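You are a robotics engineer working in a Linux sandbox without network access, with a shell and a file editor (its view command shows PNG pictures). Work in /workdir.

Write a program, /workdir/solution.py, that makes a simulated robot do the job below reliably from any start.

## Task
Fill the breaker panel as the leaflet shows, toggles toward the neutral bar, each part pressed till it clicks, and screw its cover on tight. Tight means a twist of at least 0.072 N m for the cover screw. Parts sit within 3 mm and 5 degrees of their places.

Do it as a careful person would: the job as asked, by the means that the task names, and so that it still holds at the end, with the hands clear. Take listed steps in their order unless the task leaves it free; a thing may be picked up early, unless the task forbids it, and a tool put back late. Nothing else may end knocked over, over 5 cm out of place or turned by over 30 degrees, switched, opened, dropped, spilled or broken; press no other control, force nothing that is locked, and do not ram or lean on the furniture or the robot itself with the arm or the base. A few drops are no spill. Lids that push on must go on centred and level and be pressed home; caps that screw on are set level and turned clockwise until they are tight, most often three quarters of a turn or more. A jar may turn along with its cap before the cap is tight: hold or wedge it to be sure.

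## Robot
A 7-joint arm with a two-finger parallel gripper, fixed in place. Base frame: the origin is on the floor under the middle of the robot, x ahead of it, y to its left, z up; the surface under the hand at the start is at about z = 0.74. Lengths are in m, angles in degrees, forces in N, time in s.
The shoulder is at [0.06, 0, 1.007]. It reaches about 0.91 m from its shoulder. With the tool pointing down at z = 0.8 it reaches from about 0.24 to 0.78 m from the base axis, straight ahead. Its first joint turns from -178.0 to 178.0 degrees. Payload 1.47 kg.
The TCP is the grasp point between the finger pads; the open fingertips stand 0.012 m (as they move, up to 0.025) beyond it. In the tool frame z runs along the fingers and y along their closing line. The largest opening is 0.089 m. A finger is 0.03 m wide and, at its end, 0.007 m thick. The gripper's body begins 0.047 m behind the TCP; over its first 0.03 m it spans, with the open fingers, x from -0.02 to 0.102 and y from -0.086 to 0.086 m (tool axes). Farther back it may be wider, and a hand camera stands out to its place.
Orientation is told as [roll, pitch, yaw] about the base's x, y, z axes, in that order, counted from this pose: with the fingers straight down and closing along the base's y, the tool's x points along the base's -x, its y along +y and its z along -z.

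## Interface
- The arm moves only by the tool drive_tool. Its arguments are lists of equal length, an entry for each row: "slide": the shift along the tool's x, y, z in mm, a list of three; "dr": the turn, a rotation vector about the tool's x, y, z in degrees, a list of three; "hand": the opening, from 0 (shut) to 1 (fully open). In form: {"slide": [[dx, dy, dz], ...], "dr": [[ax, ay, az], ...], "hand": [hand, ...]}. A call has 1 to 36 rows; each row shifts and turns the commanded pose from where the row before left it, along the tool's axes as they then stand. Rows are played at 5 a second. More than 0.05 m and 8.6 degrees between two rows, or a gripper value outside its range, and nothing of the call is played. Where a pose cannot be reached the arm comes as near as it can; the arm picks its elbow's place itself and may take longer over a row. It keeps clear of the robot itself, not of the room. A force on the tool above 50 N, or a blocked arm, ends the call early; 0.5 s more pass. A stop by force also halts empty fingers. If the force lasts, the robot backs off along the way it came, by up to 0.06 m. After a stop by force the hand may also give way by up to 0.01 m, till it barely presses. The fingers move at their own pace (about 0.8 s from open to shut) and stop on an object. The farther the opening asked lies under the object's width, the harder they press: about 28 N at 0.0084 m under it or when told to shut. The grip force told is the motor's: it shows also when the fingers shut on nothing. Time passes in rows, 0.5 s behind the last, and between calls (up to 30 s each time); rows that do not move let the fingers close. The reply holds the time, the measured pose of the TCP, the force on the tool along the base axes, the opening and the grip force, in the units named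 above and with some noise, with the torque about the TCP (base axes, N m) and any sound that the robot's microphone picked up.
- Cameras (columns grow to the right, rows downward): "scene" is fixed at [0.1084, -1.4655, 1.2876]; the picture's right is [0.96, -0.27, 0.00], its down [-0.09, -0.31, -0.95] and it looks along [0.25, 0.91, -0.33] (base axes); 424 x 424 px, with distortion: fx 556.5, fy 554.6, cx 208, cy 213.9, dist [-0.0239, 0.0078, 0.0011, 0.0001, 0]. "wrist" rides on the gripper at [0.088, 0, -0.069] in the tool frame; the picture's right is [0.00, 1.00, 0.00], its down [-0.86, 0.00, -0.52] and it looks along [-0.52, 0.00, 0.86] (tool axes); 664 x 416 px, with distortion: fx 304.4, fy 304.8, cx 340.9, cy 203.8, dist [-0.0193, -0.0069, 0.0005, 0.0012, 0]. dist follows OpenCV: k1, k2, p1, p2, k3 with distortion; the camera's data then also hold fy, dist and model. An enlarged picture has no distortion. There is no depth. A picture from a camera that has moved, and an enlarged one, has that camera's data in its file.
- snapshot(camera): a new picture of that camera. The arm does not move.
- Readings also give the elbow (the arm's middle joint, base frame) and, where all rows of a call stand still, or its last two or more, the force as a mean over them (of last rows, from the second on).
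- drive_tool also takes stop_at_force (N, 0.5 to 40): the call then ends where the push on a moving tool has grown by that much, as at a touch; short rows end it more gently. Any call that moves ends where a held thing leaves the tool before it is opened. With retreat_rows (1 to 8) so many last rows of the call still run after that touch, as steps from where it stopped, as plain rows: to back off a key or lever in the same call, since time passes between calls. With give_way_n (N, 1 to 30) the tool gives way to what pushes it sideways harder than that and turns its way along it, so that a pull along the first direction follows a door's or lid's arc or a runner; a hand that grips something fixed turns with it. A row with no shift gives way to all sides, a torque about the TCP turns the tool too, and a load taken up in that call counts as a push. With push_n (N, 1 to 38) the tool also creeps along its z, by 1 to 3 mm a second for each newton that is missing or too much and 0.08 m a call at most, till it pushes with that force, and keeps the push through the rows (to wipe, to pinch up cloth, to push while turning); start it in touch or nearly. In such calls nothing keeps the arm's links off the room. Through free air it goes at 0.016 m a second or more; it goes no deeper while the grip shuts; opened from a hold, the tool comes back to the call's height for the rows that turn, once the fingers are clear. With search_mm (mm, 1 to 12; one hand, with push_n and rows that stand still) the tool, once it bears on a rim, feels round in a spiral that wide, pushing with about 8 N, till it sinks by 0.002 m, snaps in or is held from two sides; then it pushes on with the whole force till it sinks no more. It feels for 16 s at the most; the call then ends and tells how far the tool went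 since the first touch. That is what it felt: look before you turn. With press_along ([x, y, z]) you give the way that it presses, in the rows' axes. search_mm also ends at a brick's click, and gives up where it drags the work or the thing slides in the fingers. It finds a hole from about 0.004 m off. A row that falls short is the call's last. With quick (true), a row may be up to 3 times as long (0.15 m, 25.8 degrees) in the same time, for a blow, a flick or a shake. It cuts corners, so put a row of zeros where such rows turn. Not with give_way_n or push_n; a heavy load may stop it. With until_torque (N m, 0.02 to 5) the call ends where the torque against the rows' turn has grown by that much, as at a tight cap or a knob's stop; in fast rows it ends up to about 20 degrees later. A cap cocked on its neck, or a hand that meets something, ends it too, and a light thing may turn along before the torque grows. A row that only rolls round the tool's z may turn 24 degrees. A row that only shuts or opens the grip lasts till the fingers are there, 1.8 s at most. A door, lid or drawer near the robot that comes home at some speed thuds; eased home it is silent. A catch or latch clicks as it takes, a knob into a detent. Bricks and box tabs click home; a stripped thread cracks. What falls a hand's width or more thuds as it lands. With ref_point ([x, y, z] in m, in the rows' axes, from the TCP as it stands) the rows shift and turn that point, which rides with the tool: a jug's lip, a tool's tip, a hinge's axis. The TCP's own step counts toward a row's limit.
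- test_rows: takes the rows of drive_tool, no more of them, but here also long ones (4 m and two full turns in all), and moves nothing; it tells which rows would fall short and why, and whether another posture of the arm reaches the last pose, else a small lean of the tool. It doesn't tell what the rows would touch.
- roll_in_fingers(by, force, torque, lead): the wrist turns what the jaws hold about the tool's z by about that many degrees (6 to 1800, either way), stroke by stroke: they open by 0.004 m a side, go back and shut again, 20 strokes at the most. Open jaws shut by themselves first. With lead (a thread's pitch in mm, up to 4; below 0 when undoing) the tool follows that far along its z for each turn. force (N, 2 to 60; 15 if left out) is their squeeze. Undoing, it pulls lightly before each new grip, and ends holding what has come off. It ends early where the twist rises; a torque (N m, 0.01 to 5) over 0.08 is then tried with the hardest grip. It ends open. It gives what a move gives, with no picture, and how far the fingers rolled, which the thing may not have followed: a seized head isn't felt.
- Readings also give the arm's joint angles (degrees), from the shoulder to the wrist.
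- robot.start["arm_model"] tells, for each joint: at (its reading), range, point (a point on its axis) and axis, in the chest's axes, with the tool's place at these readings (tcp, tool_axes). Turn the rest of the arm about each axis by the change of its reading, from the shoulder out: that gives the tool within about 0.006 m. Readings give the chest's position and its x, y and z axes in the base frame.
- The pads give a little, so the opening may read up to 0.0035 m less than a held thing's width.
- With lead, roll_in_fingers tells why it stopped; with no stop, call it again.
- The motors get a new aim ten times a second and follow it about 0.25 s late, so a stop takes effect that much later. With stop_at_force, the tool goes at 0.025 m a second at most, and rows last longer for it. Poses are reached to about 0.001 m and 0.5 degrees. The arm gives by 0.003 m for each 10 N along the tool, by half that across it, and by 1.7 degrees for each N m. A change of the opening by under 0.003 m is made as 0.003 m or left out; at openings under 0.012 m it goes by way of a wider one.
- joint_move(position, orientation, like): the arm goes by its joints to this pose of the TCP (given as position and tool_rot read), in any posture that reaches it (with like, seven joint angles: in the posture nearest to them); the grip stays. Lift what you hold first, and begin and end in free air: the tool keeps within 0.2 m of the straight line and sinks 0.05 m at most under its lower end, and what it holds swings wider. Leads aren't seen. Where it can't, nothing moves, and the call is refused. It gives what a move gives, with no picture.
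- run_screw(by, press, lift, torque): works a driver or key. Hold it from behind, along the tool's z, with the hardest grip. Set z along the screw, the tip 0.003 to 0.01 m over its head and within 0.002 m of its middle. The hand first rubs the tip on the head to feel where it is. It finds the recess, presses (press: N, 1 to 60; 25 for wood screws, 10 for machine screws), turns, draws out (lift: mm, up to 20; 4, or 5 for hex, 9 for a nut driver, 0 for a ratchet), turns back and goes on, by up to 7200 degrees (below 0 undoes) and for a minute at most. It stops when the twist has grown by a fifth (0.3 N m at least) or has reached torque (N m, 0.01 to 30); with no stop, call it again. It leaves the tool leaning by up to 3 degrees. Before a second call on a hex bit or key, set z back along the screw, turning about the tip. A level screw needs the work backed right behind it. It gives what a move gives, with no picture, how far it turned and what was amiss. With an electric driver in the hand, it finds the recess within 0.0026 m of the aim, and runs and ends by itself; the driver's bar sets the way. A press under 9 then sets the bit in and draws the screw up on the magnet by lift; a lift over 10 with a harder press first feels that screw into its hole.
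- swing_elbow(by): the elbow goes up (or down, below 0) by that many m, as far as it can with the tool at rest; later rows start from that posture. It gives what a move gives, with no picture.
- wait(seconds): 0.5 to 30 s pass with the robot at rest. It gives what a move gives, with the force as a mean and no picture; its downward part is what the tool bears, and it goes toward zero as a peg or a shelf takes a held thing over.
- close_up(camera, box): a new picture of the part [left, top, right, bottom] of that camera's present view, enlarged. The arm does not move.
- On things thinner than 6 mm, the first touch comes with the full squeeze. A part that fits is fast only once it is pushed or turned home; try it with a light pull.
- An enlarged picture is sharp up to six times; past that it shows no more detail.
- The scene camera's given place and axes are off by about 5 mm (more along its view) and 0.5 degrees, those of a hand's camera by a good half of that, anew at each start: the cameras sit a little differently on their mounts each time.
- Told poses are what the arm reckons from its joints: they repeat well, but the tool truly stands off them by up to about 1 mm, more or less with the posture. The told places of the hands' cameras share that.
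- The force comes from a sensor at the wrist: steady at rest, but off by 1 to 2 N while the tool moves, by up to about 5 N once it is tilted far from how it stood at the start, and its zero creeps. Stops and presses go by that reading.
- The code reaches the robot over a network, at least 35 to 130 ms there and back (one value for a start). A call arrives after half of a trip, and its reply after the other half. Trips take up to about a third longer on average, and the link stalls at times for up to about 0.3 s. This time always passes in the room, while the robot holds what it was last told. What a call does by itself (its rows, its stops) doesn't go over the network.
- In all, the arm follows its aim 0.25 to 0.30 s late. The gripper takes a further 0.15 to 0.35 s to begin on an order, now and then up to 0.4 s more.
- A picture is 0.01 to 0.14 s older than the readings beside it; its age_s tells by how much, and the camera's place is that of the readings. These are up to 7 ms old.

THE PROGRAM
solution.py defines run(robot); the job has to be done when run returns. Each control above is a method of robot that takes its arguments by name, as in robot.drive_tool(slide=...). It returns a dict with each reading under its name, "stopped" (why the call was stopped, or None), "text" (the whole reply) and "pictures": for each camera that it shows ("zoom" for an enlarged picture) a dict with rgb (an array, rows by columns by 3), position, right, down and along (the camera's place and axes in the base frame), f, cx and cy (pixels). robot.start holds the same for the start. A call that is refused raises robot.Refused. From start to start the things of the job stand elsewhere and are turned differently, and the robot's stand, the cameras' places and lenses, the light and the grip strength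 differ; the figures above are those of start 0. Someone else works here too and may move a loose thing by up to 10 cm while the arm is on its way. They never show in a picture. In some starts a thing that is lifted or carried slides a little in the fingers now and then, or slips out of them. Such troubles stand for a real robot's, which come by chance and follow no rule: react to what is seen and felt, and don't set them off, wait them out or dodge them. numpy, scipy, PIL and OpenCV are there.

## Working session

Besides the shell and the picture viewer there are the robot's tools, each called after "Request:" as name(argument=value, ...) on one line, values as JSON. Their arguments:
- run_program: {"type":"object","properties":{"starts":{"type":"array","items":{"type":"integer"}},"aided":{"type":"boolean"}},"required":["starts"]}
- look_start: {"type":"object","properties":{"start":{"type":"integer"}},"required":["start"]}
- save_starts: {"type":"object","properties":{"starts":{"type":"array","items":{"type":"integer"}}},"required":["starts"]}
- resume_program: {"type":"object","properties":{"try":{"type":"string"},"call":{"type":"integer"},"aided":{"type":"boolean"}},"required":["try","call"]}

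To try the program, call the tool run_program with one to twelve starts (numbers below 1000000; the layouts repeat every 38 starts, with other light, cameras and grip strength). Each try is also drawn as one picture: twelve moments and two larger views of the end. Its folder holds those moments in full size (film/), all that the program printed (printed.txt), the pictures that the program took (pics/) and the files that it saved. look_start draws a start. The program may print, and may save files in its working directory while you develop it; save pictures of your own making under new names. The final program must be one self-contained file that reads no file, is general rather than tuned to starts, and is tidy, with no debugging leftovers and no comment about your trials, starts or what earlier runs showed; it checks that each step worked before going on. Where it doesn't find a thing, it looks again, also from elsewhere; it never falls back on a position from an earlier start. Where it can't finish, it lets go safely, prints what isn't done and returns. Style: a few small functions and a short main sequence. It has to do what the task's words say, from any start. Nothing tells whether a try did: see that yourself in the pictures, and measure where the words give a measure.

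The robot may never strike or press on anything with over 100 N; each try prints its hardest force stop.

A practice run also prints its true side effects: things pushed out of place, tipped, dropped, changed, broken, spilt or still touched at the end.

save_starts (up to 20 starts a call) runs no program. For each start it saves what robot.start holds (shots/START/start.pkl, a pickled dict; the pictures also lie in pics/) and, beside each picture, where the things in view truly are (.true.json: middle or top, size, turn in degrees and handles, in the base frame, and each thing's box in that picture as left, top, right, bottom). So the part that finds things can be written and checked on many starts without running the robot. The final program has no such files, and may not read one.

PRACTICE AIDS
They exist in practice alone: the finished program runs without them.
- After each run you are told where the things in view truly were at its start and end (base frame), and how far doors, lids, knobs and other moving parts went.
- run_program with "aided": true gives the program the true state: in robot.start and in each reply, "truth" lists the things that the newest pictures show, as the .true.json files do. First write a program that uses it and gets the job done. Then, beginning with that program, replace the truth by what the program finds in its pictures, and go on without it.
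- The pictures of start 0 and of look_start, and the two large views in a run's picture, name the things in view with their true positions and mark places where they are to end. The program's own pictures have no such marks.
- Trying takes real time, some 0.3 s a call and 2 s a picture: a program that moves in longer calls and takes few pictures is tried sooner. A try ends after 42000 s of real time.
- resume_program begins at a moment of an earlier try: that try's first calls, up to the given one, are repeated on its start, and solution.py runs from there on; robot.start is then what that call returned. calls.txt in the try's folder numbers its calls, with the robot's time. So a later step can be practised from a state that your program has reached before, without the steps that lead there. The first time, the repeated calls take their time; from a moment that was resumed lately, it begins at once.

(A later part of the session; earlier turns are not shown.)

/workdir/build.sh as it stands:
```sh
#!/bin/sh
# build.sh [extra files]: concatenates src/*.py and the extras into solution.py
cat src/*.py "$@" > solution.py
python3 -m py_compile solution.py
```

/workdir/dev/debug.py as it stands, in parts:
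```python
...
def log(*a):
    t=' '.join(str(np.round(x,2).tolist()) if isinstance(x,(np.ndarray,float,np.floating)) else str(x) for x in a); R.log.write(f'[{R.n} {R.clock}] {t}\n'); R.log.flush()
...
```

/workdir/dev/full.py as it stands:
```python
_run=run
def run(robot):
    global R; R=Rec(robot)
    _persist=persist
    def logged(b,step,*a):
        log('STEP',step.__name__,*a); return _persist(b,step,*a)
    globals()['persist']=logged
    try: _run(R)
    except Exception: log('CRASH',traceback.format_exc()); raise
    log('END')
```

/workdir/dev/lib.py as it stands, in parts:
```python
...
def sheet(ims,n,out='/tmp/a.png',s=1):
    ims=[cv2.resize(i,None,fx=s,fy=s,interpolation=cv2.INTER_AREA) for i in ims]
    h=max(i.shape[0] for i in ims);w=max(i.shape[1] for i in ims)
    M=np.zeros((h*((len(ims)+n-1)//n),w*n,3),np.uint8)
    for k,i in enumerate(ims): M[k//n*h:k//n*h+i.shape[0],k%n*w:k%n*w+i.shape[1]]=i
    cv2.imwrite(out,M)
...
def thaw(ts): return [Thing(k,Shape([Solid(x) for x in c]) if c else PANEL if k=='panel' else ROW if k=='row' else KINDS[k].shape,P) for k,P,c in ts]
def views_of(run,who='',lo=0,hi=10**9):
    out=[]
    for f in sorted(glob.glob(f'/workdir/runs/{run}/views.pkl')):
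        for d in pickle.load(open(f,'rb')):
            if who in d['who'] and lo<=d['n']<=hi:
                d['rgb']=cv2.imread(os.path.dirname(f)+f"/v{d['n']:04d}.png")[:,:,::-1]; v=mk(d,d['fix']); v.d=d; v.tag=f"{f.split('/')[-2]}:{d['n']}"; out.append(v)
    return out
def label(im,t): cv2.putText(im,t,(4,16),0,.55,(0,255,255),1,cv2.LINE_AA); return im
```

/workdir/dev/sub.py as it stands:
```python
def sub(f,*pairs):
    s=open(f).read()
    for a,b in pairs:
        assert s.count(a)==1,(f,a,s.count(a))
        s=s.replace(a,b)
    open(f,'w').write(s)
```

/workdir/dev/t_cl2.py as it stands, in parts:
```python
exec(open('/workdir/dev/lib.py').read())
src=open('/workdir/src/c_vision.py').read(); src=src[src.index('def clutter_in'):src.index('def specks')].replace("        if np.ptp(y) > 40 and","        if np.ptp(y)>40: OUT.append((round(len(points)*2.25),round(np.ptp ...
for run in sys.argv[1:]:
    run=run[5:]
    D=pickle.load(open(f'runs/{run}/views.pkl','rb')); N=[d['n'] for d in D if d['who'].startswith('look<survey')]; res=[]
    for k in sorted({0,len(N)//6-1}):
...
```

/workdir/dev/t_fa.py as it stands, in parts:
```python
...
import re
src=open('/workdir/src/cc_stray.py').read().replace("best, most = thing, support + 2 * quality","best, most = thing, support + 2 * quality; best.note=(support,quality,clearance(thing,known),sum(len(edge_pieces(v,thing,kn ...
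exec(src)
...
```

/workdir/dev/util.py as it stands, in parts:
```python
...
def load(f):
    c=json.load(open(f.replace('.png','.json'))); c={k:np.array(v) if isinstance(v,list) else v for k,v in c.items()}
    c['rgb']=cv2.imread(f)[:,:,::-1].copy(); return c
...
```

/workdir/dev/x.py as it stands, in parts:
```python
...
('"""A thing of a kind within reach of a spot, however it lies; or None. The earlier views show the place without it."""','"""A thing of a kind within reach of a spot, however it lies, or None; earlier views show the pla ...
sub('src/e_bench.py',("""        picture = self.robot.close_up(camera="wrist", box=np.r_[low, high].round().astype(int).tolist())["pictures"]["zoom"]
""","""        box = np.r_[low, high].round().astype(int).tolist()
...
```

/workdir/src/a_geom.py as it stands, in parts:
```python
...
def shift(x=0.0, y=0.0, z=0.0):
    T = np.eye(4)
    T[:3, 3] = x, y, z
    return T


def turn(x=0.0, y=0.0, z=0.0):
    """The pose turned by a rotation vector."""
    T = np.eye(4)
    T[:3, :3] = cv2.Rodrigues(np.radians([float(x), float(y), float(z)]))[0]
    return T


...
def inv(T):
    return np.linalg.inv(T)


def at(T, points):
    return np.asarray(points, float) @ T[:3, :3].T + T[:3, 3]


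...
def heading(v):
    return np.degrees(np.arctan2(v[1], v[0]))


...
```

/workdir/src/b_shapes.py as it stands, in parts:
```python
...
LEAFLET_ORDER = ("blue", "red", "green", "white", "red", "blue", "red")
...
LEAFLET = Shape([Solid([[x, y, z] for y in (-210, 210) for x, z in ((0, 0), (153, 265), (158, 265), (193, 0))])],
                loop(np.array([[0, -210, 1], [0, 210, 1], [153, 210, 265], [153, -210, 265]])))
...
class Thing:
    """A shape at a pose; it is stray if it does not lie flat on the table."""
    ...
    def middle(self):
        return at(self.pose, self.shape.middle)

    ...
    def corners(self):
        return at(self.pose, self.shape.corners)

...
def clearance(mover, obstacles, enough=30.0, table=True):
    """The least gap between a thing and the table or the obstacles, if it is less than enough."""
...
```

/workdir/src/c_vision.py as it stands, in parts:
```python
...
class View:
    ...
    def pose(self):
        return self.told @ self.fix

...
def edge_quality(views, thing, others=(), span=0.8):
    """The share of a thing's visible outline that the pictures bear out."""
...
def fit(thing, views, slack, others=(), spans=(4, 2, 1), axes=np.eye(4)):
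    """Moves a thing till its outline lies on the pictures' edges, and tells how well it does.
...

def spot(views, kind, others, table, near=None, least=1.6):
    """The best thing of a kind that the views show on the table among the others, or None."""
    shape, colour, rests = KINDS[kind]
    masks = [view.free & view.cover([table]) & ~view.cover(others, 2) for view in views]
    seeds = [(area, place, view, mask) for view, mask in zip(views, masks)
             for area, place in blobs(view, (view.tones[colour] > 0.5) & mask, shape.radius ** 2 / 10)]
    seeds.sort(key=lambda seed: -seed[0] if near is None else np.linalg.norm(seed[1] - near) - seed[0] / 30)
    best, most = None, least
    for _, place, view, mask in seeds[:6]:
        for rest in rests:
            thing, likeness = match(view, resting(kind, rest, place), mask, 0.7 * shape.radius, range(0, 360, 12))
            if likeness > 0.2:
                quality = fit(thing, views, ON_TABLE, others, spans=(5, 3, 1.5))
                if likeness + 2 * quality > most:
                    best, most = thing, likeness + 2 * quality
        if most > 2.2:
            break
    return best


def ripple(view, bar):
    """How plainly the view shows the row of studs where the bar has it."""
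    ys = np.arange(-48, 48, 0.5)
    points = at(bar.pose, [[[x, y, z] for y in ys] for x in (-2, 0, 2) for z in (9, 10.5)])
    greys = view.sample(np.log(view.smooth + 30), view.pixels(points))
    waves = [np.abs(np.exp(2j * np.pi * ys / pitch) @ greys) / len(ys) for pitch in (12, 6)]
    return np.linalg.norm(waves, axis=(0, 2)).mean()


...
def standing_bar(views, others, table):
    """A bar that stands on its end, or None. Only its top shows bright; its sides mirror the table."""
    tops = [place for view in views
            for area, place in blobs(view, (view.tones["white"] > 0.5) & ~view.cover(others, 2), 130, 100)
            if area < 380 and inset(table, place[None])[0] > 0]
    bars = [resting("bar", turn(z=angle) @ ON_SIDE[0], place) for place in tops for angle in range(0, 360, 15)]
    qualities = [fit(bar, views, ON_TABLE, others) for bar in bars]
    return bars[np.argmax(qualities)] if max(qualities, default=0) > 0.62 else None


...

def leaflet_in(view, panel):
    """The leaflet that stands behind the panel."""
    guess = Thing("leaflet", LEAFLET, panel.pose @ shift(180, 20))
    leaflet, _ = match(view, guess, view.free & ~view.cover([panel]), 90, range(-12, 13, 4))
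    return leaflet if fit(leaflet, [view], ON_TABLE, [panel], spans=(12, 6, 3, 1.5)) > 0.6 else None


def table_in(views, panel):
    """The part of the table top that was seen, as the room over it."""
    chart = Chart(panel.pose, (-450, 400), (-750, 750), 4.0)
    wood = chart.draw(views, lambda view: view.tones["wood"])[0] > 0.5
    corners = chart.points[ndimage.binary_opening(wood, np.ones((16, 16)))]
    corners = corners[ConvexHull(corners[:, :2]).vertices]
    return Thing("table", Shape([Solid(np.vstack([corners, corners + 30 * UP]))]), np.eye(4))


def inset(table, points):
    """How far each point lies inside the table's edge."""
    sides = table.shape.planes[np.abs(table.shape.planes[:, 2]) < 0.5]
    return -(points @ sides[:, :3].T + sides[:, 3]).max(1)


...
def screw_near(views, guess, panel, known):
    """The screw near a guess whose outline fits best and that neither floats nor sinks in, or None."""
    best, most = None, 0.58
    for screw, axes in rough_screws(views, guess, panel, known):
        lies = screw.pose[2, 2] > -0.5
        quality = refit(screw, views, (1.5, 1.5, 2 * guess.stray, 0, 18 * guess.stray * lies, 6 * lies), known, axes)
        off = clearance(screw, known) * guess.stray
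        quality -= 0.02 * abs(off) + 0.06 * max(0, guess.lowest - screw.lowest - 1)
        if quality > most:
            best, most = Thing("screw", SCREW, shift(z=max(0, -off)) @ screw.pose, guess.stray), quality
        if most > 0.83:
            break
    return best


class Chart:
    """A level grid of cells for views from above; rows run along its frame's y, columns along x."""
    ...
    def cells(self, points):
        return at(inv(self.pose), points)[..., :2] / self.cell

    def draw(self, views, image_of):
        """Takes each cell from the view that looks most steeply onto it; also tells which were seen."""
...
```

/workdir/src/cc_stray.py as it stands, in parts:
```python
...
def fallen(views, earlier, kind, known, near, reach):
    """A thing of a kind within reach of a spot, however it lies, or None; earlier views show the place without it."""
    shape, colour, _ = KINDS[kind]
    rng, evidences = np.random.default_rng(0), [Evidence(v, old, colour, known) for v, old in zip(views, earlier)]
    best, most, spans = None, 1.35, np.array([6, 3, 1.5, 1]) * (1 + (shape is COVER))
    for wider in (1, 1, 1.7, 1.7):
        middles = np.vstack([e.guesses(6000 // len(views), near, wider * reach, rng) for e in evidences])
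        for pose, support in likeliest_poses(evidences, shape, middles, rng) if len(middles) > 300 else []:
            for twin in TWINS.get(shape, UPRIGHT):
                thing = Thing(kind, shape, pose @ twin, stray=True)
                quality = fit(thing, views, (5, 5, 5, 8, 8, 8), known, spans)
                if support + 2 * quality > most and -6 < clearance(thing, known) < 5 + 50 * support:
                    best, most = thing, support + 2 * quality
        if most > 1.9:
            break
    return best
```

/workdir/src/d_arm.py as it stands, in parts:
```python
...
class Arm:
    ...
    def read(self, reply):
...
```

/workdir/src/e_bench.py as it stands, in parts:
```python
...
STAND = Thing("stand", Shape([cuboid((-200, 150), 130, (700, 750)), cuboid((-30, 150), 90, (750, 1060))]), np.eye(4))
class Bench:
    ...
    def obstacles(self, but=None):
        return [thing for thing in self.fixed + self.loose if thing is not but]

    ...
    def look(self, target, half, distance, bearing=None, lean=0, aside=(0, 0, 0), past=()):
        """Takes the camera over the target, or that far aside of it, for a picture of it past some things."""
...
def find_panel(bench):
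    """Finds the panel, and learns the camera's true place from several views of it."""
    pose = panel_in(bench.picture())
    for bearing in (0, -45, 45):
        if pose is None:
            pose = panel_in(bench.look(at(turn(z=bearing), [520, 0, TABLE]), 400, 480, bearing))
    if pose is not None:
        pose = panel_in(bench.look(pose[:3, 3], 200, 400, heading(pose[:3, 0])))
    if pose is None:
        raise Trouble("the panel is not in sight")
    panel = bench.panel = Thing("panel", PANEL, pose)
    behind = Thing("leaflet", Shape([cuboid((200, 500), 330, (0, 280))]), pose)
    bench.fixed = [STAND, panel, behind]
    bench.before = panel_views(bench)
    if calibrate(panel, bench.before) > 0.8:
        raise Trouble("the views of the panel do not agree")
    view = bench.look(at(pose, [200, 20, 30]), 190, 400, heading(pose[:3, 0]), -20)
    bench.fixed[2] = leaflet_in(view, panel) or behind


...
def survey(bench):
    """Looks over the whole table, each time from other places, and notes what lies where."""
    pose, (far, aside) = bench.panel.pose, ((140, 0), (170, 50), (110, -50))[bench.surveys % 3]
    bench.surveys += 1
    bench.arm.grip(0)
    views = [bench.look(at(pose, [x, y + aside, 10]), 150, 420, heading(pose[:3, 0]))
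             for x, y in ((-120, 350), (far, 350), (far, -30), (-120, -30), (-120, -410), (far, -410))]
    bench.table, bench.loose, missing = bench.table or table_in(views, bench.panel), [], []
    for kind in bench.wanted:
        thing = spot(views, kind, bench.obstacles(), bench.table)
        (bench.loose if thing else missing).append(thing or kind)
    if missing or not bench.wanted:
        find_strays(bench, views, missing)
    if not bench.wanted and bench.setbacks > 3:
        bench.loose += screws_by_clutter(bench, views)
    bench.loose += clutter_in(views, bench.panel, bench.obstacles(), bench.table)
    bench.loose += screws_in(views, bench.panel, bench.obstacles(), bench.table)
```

```bash
cd /workdir && python3 - <<'EOF'
import glob,re
import numpy as np
T=[];S=[]
for f in sorted(glob.glob('runs/04[6-9]*/log.txt')+glob.glob('runs/05*/log.txt')):
    for l in open(f):
        m=re.search(r'screw_near \[(.*?), (.*?), (.*?)\] (\S+) (\S+)',l)
        if m:
            x,y,z,_,q=map(float,m.groups()); (S if -120<x<70 and abs(y)<125 else T).append((round(q,2),f[5:-8],x,y))
print(len(T),sorted(T)[:12]); print(len(S),sorted(S)[:8])
EOF
cat > dev/t_fs.py <<'EOF'
exec(open('/workdir/dev/lib.py').read())
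src=open('/workdir/src/c_vision.py').read(); src=src[src.index('def spot'):src.index('def ripple')].replace("best, most = thing, likeness + 2 * quality","best, most = thing, likeness + 2 * quality; thing.note=(round(likeness,2),round(float(quality),2))"); exec(src)
for run in sys.argv[1:]:
    run=run[5:]
    D=pickle.load(open(f'runs/{run}/views.pkl','rb')); N=[d['n'] for d in D if d['who'].startswith('look<survey')]; res=[]
    table=thaw([d for d in D if d['table']][0]['table'])[0]
    views=views_of(run,'look<survey',0,N[5]); known=[STAND]+thaw(views[0].d['things'])[1:3]; out=[]
    for kind in ["cover", *LEAFLET_ORDER, "bar"]:
        t=spot(views,kind,known,table); known+=filter(None,[t]); out.append(t and (round(t.note[0]+2*t.note[1],1)))
    low=min(inset(table,t.middle[None])[0] for t in known[3:])
    ph=[(k,t.note,round(inset(table,t.middle[None])[0])) for k in ('bar','white','red','blue','green','cover') for t in [spot(views,k,known,table)] if t]
    print(run,out,'min inset',round(low),'phantoms',ph,flush=True)
EOF
python3 dev/t_fs.py runs/052* runs/053* > /tmp/o1 2>&1 & python3 dev/t_fs.py runs/051* runs/048_start5* > /tmp/o2 2>&1; wait; cat /tmp/o1 /tmp/o2
```

```text
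175 [(0.59, '052_start60', -50.71, -154.1), (0.6, '053_start63', 75.06, -376.25), (0.63, '048_start42', -28.58, 242.85), (0.7, '047_start80', -27.31, 244.06), (0.7, '048_start57', -49.54, -264.26), (0.72, '048_start47', 133.5, -197.4), (0.73, '051_start20', 10.95, -232.23), (0.73, '053_start115', -83.38, -167.96), (0.75, '047_start44', 63.4, -193.73), (0.75, '052_start58', 10.6, -234.07), (0.77, '047_start88', -203.03, 185.05), (0.77, '049_start89', -121.23, -363.02)]
58 [(0.65, '048_start42', 36.14, -106.94), (0.67, '047_start45', 17.86, 95.42), (0.69, '047_start42', 36.34, -106.44), (0.73, '046_start42', 36.02, -107.38), (0.73, '046_start42', 41.6, -116.0), (0.73, '051_start20', -67.39, -66.97), (0.74, '047_start44', -44.17, 116.03), (0.74, '047_start88', 29.71, -108.26)]
052_start115 [2.8, 2.4, 2.2, 2.6, 2.5, 2.5, 2.6, 2.4, 2.6] min inset 78 phantoms []
052_start121 [2.6, 2.7, 2.4, 2.4, 2.4, 2.4, 2.2, 2.4, 1.9] min inset 45 phantoms []
052_start123 [2.5, 2.5, 2.7, 2.7, 2.2, 2.5, 2.5, 2.5, 2.3] min inset 57 phantoms []
052_start130 [2.7, 2.3, 2.5, 2.5, 2.5, 2.5, 2.7, 2.4, 2.2] min inset 49 phantoms []
052_start133 [2.7, 2.5, 2.7, 2.5, 2.3, 2.3, 2.5, 2.2, 2.2] min inset 70 phantoms [('bar', (0.66, 0.56), -8)]
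052_start58 [2.8, 2.5, 2.4, 2.5, 2.6, 2.5, 2.6, 2.5, 2.4] min inset 69 phantoms [('bar', (0.39, 0.61), -7)]
052_start59 [2.8, 2.5, 2.3, 2.3, 2.4, 2.4, 2.1, 2.5, 2.2] min inset 68 phantoms []
052_start60 [2.8, 2.5, 2.4, 2.6, 2.4, 2.4, 2.5, 2.6, 2.7] min inset 65 phantoms [('white', (0.68, 0.48), 157)]
052_start62 [2.8, 2.4, 2.3, 2.3, 2.4, 2.6, 2.4, 2.3, 2.4] min inset 81 phantoms []
052_start64 [2.8, 2.4, 2.4, 2.5, 2.6, 2.3, 2.7, 2.6, 2.0] min inset 39 phantoms []
053_start115 [2.8, 2.4, 2.4, 2.6, 2.5, 2.5, 2.5, 2.4, 2.5] min inset 77 phantoms []
053_start123 [2.4, 2.5, 2.7, 2.7, 2.3, 2.5, 2.6, 2.4, 2.5] min inset 57 phantoms []
053_start133 [2.7, 2.5, 2.7, 2.5, 2.3, 2.2, 2.5, 2.4, 2.3] min inset 70 phantoms []
053_start63 [2.8, 2.5, 2.4, 2.3, 2.5, 2.5, 2.7, 2.5, 2.2] min inset 70 phantoms []
053_start64 [2.8, 2.3, 2.4, 2.5, 2.7, 2.2, 2.7, 2.6, 2.1] min inset 36 phantoms []
053_start95 [2.7, 2.2, 2.4, 2.6, 2.4, 2.8, 2.6, 2.4, 2.4] min inset 67 phantoms []
051_start20 [2.8, 2.4, 2.3, 2.4, 2.5, 2.5, 2.6, 2.5, 2.5] min inset 69 phantoms []
051_start21 [2.7, 2.5, 2.5, 2.2, 2.4, 2.5, 2.1, 2.6, 2.0] min inset 68 phantoms []
051_start22 [2.8, 2.4, 2.5, 2.6, 2.5, 2.4, 2.4, 2.6, 2.6] min inset 64 phantoms []
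051_start23 [2.8, 2.4, 2.5, 2.6, 2.5, 2.5, 2.7, 2.4, 2.1] min inset 87 phantoms []
051_start24 [2.6, 2.2, 2.2, 2.3, 2.3, 2.2, 2.4, 2.2, 2.5] min inset 81 phantoms []
051_start25 [2.8, 2.4, 2.2, 2.2, 2.6, 2.4, 2.6, 2.5, 2.3] min inset 71 phantoms []
051_start26 [2.8, 2.3, 2.5, 2.7, 2.7, 2.4, 2.8, 2.6, 2.0] min inset 37 phantoms []
051_start27 [2.5, 2.5, 2.4, 2.1, 2.5, 2.6, 2.2, 2.0, 2.0] min inset 47 phantoms []
051_start92 [2.8, 2.5, 2.4, 2.5, 2.1, 2.4, 2.1, 2.2, 2.2] min inset 49 phantoms [('bar', (0.67, 0.57), 95), ('white', (0.73, 0.6), 114)]
051_start95 [2.7, 2.6, 2.8, 2.6, 2.4, 2.3, 2.6, 2.4, 2.4] min inset 67 phantoms []
048_start53 [2.8, 2.5, 2.7, 2.5, 2.3, 2.5, 2.1, 2.3, 2.6] min inset 67 phantoms []
048_start54 [2.8, 2.3, 2.4, 2.4, 2.2, 2.2, 2.6, 2.4, 2.2] min inset 49 phantoms []
048_start56 [2.8, 2.3, 2.3, 2.6, 2.7, 2.6, 2.7, 2.2, 2.1] min inset 65 phantoms []
048_start57 [2.6, 2.3, 2.5, 2.3, 2.1, 2.3, 2.5, 2.1, 2.3] min inset 69 phantoms []
```

```bash
cd /workdir && cat > /tmp/p.py <<'EOF'
import sys; sys.path.insert(0,'dev')
from sub import sub
sub('src/c_vision.py',
('''                if likeness + 2 * quality > most:
''','''                if likeness + 2 * quality > most and inset(table, thing.middle) > -2:
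'''),
('''            if area < 380 and inset(table, place[None])[0] > 0]''','''            if area < 380 and inset(table, place) > 0]'''),
('''sides[:, 3]).max(1)''','''sides[:, 3]).max(-1)'''),
('''    best, most = None, 0.58
''','''    best, most = None, 0.58 if guess.stray else 0.62
'''))
sub('src/cc_stray.py',
('''                if support + 2 * quality > most and -6 < clearance(thing, known) < 5 + 50 * support:
''','''                if quality > 0.45 and support + 2 * quality > most and -6 < clearance(thing, known) < 5 + 50 * support:
'''))
sub('src/e_bench.py',
('''        thing = spot(views, kind, bench.obstacles(), bench.table)
''','''        thing = spot(views, kind, bench.obstacles(), bench.table, least=1.7 + 0.15 * min(bench.setbacks, 2))
'''))
EOF
python3 /tmp/p.py
cat > dev/t_ch.py <<'EOF'
exec(open('/workdir/dev/lib.py').read())
ims=[]
for arg in sys.argv[1:]:
    run,k=arg.split(':'); k=int(k)
    D=pickle.load(open(f'runs/{run}/views.pkl','rb')); ns=[d['n'] for d in D if d['who'].startswith('look<survey')]
    ns=ns[6*k:6*k+6]; d=[d for d in D if d['n']>ns[5] and d['table'] and 'find_strays' not in d['who']][0]
    table=thaw(d['table'])[0]; things=thaw(d['things']); panel=things[1]
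    views=views_of(run,'look<survey',ns[0],ns[5])
    chart=Chart(shift(z=4)@panel.pose,(-400,500),(-750,750),1.6); im=chart.draw(views,lambda v:v.rgb)[0].astype(np.uint8)[:,:,::-1].copy()
    for t in things+[table]:
        for s in t.shape.solids: cv2.polylines(im,[cv2.convexHull(chart.cells(at(t.pose,s.corners)).astype(np.int32))],True,(255,0,255) if t.kind=='clutter' else (0,255,0))
    ims.append(label(im,arg))
sheet(ims,3)
EOF
python3 dev/t_ch.py 052_start60:0 051_start92:0 051_start27:0
```

```text
(no output)
```

View /tmp/a.png

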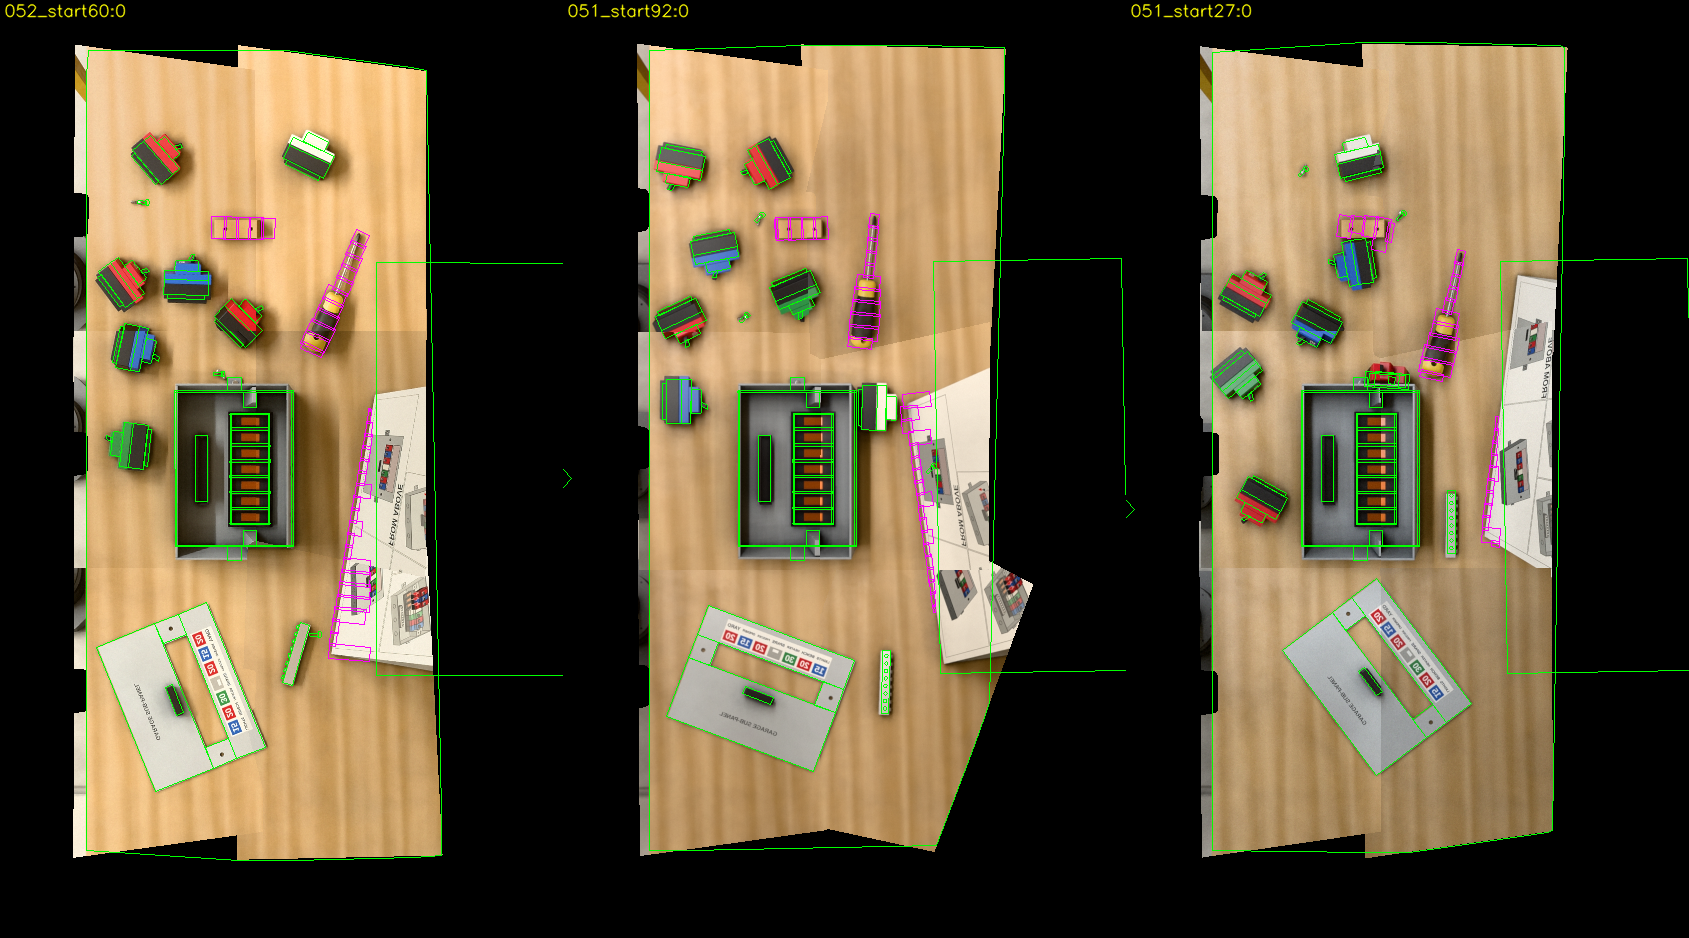

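```bash
cd /workdir && cat > dev/t_lf.py <<'EOF'
exec(open('/workdir/dev/lib.py').read())
ims=[]; seen=set()
for run in sorted(sys.argv[2:])[::-1]:
    run=run[5:]; s=int(run.split('start')[1])%38
    if s in seen and sys.argv[1]=='1': continue
    seen.add(s)
    D=pickle.load(open(f'runs/{run}/views.pkl','rb')); N=[d['n'] for d in D if d['who'].startswith('look<survey')]
    if not N: continue
    things=thaw([d for d in D if d['n']==N[0]][0]['things']); panel=things[1]; had=things[2].shape.corners.shape[0]==8 and abs(things[2].shape.corners[:,0].min())<1
    n=[d['n'] for d in D if d['n']<N[0]][-1]; v=views_of(run,'',n,n)[0]; t0=time.time()
    l=leaflet_in(v,panel); rel=l and inv(panel.pose)@l.pose
    print(run,s,'had',had,l and (rel[:2,3].round().tolist(),round(heading(rel[:3,0])),round(float(edge_quality([v],l,[panel])),2)),round(time.time()-t0,1),flush=True)
    if not had or not l: ims.append(label(draw(v,[l] if l else []),run))
if ims: sheet(ims,3,s=.7)
EOF
python3 dev/t_lf.py 1 runs/046* runs/047* runs/048* runs/049* runs/051* runs/052* runs/053*
```

```text
053_start95 19 had True ([214.0, -80.0], 1, 0.93) 0.1
053_start64 26 had True ([217.0, 6.0], -2, 0.79) 0.1
053_start63 25 had True ([212.0, -26.0], -2, 0.83) 0.1
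053_start123 9 had True ([215.0, -54.0], -4, 0.9) 0.1
053_start115 1 had True ([223.0, -7.0], 0, 0.79) 0.1
052_start62 24 had True ([198.0, -35.0], 2, 0.85) 0.1
052_start60 22 had False None 0.1
052_start59 21 had True ([191.0, 43.0], 3, 0.81) 0.1
052_start58 20 had True ([203.0, 8.0], -2, 0.78) 0.1
052_start130 16 had True ([180.0, 102.0], -8, 0.9) 0.1
052_start121 7 had False None 0.1
051_start27 27 had False None 0.1
051_start23 23 had True ([213.0, -24.0], 2, 0.8) 0.1
049_start94 18 had True ([201.0, -5.0], -1, 0.8) 0.1
049_start91 15 had True ([210.0, -20.0], -3, 0.83) 0.1
049_start89 13 had True ([171.0, -25.0], 1, 0.83) 0.1
049_start87 11 had True ([211.0, -100.0], 4, 0.99) 0.1
049_start86 10 had True ([202.0, -42.0], -5, 0.86) 0.1
049_start82 6 had True ([175.0, 68.0], 5, 0.84) 0.1
049_start78 2 had True ([208.0, 58.0], -1, 0.79) 0.1
048_start84 8 had True ([205.0, -18.0], -1, 0.81) 0.1
048_start42 4 had True ([200.0, 77.0], -4, 0.84) 0.1
047_start88 12 had True ([185.0, 36.0], 2, 0.79) 0.1
047_start52 14 had True ([138.0, 4.0], 1, 0.66) 0.1
047_start38 0 had True ([213.0, 81.0], 2, 0.86) 0.1
046_start55 17 had True ([210.0, 60.0], 3, 0.83) 0.1
046_start43 5 had True ([211.0, 49.0], -1, 0.79) 0.1
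046_start41 3 had True ([207.0, -19.0], -4, 0.81) 0.1
```

View /tmp/a.png

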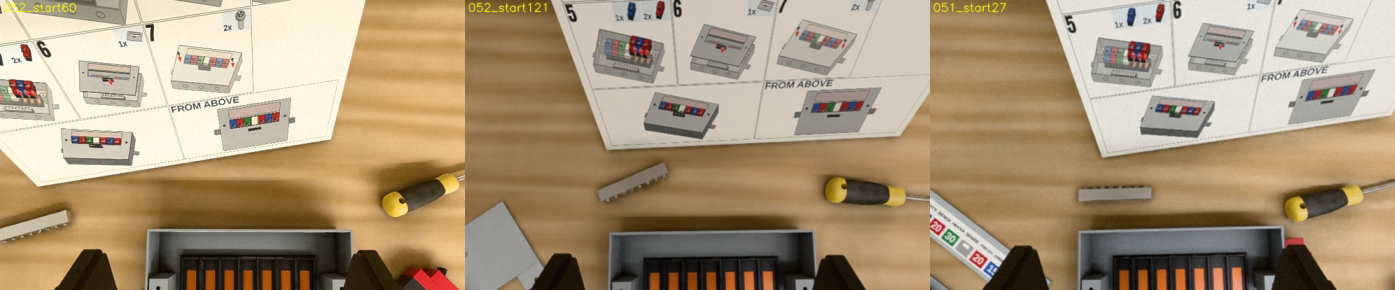

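```bash
cd /workdir && cat > /tmp/p.py <<'EOF'
s=open('src/c_vision.py').read()
a=s.index('def leaflet_in'); b=s.index('def table_in')
s=s[:a]+'''def leaflet_in(view, panel):
    """The leaflet that stands behind the panel, or None."""
    guesses = [Thing("leaflet", LEAFLET, panel.pose @ shift(x, y) @ turn(z=angle))
               for x in (130, 160, 190, 220) for y in range(-135, 136, 30) for angle in (-8, 0, 8)]
    qualities = [fit(guess, [view], (30, 30, 0, 0, 0, 10), [panel], spans=(20, 12, 6, 3, 1.5)) for guess in guesses]
    return guesses[np.argmax(qualities)] if max(qualities) > 0.6 else None


'''+s[b:]
open('src/c_vision.py','w').write(s)
EOF
cp src/c_vision.py /tmp/c_vision_old.py; python3 /tmp/p.py; sed -i 's/if not had or not l: ims/if not had or not l or edge_quality([v],l,[panel])<.78: ims/' dev/t_lf.py; python3 dev/t_lf.py 1 runs/046* runs/047* runs/048* runs/049* runs/051* runs/052* runs/053*
```

```text
053_start95 19 had True ([214.0, -80.0], 1, 0.93) 3.4
053_start64 26 had True ([217.0, 6.0], -2, 0.79) 3.4
053_start63 25 had True ([212.0, -26.0], -2, 0.83) 3.5
053_start123 9 had True ([215.0, -62.0], -4, 0.91) 3.7
053_start115 1 had True ([223.0, -7.0], 0, 0.79) 3.4
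052_start62 24 had True ([198.0, -35.0], 2, 0.85) 3.5
052_start60 22 had False ([166.0, 87.0], 10, 0.89) 3.4
052_start59 21 had True ([191.0, 43.0], 3, 0.81) 3.5
052_start58 20 had True ([203.0, 8.0], -2, 0.78) 3.4
052_start130 16 had True ([180.0, 102.0], -8, 0.9) 3.4
052_start121 7 had False ([196.0, -63.0], 2, 0.89) 3.4
051_start27 27 had False ([200.0, -101.0], 7, 0.98) 3.4
051_start23 23 had True ([213.0, -24.0], 2, 0.8) 3.4
049_start94 18 had True ([201.0, -5.0], -1, 0.8) 3.4
049_start91 15 had True ([210.0, -20.0], -3, 0.83) 3.5
049_start89 13 had True ([171.0, -25.0], 1, 0.83) 3.4
049_start87 11 had True ([211.0, -100.0], 4, 0.99) 3.3
049_start86 10 had True ([202.0, -42.0], -5, 0.86) 3.3
049_start82 6 had True ([175.0, 68.0], 5, 0.84) 3.4
049_start78 2 had True ([208.0, 58.0], -1, 0.79) 3.4
048_start84 8 had True ([205.0, -18.0], -1, 0.81) 3.4
048_start42 4 had True ([200.0, 77.0], -4, 0.84) 3.4
047_start88 12 had True ([185.0, 36.0], 2, 0.79) 3.4
047_start52 14 had True ([141.0, 9.0], 0, 0.8) 3.5
047_start38 0 had True ([213.0, 81.0], 2, 0.86) 3.4
046_start55 17 had True ([210.0, 60.0], 3, 0.83) 3.4
046_start43 5 had True ([211.0, 49.0], -1, 0.79) 3.4
046_start41 3 had True ([207.0, -19.0], -4, 0.81) 3.5
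```

View /tmp/a.png

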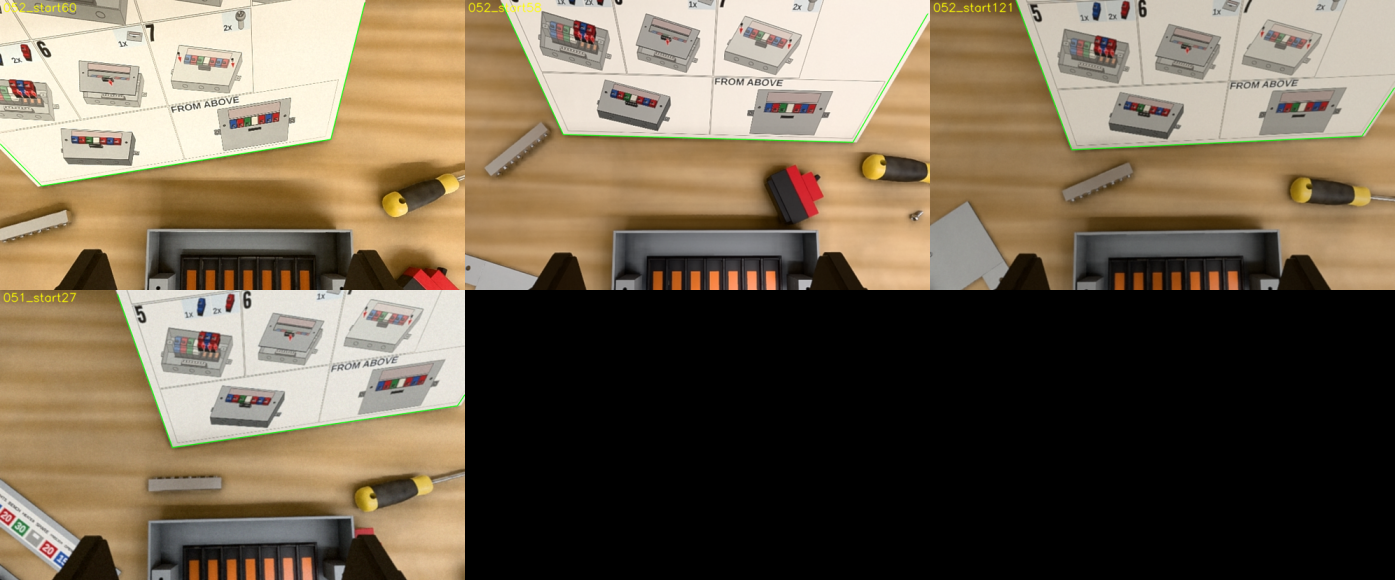

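```bash
cd /workdir && cat > /tmp/p.py <<'EOF'
import sys; sys.path.insert(0,'dev')
from sub import sub
sub('src/e_bench.py',
('''    view = bench.look(at(pose, [200, 20, 30]), 190, 400, heading(pose[:3, 0]), -20)
    bench.fixed[2] = leaflet_in(view, panel) or behind
''','''    views = (bench.look(at(pose, [200, y, 30]), 190, 400, heading(pose[:3, 0]), -20) for y in (20, 130, -130))
    bench.fixed[2] = next(filter(None, (leaflet_in(view, panel) for view in views)), behind)
'''))
EOF
python3 /tmp/p.py; (python3 dev/t_lf.py 0 runs/046* runs/047* runs/048* runs/053* > /tmp/o1 &  python3 dev/t_lf.py 0 runs/049* runs/051* runs/052* runs/039* > /tmp/o2; wait); cat /tmp/o1 /tmp/o2 | awk '{print $2,$5,$6,$7,$8}' | sort -n | awk '{a[$1]=a[$1]" "$2$3$4$5} END{for(k in a) print k,a[k]}' | sort -n
```

```text
0  ([213.0,81.0],2,0.85) ([213.0,81.0],2,0.86)
1  ([220.0,-6.0],-1,0.8) ([223.0,-6.0],0,0.79) ([223.0,-7.0],0,0.79) ([224.0,-6.0],0,0.79)
2  ([208.0,58.0],-1,0.79) ([208.0,58.0],-1,0.79) ([209.0,57.0],-1,0.8)
3  ([207.0,-19.0],-4,0.81)
4  ([200.0,77.0],-4,0.83) ([200.0,77.0],-4,0.84) ([200.0,77.0],-4,0.84) ([200.0,77.0],-4,0.85) ([200.0,78.0],-4,0.85)
5  ([211.0,49.0],-1,0.79)
6  ([175.0,68.0],5,0.84) ([175.0,68.0],5,0.86)
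7  ([196.0,-62.0],2,0.89) ([196.0,-63.0],2,0.89) ([197.0,-62.0],2,0.89) ([197.0,-62.0],2,0.89) ([197.0,-63.0],2,0.89)
8  ([205.0,-18.0],-1,0.81) ([205.0,-19.0],-1,0.82) ([205.0,-20.0],-1,0.83)
9  ([213.0,-55.0],-4,0.89) ([214.0,-54.0],-4,0.89) ([215.0,-54.0],-4,0.9) ([215.0,-62.0],-4,0.91)
10  ([201.0,-43.0],-5,0.87) ([201.0,-43.0],-5,0.87) ([202.0,-42.0],-5,0.86)
11  ([211.0,-100.0],4,0.99) ([213.0,-100.0],4,0.98) ([213.0,-100.0],4,0.98) None3.6
12  ([185.0,36.0],2,0.79) ([185.0,36.0],2,0.79) ([185.0,37.0],2,0.8)
13  ([171.0,-25.0],1,0.82) ([171.0,-25.0],1,0.82) ([171.0,-25.0],1,0.83)
14  ([141.0,10.0],0,0.79) ([141.0,8.0],0,0.79) ([141.0,9.0],0,0.8)
15  ([210.0,-19.0],-3,0.83) ([210.0,-20.0],-3,0.83) ([211.0,-19.0],-3,0.81)
16  ([180.0,102.0],-8,0.89) ([180.0,102.0],-8,0.9) ([180.0,102.0],-8,0.9) ([180.0,103.0],-8,0.89) ([180.0,103.0],-8,0.89)
17  ([210.0,60.0],3,0.83) ([210.0,61.0],3,0.82)
18  ([200.0,-5.0],-1,0.8) ([201.0,-5.0],-1,0.8)
19  ([213.0,-80.0],1,0.94) ([214.0,-80.0],1,0.93) ([214.0,-80.0],1,0.93) ([214.0,-80.0],1,0.93) ([215.0,-79.0],1,0.94)
20  ([203.0,7.0],-2,0.78) ([203.0,8.0],-2,0.78)
21  ([191.0,43.0],3,0.8) ([191.0,43.0],3,0.81)
22  ([166.0,87.0],10,0.89) ([167.0,86.0],10,0.89)
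23  ([213.0,-24.0],2,0.8)
24  ([198.0,-35.0],2,0.85) ([199.0,-35.0],2,0.85)
25  ([212.0,-26.0],-2,0.83) ([213.0,-27.0],-2,0.84)
26  ([217.0,6.0],-2,0.79) ([217.0,7.0],-2,0.79) ([218.0,6.0],-2,0.79)
27  ([200.0,-101.0],7,0.98)
```

```bash
cd /workdir; ./build.sh dev/debug.py dev/full.py
```

```text
(no output)
```

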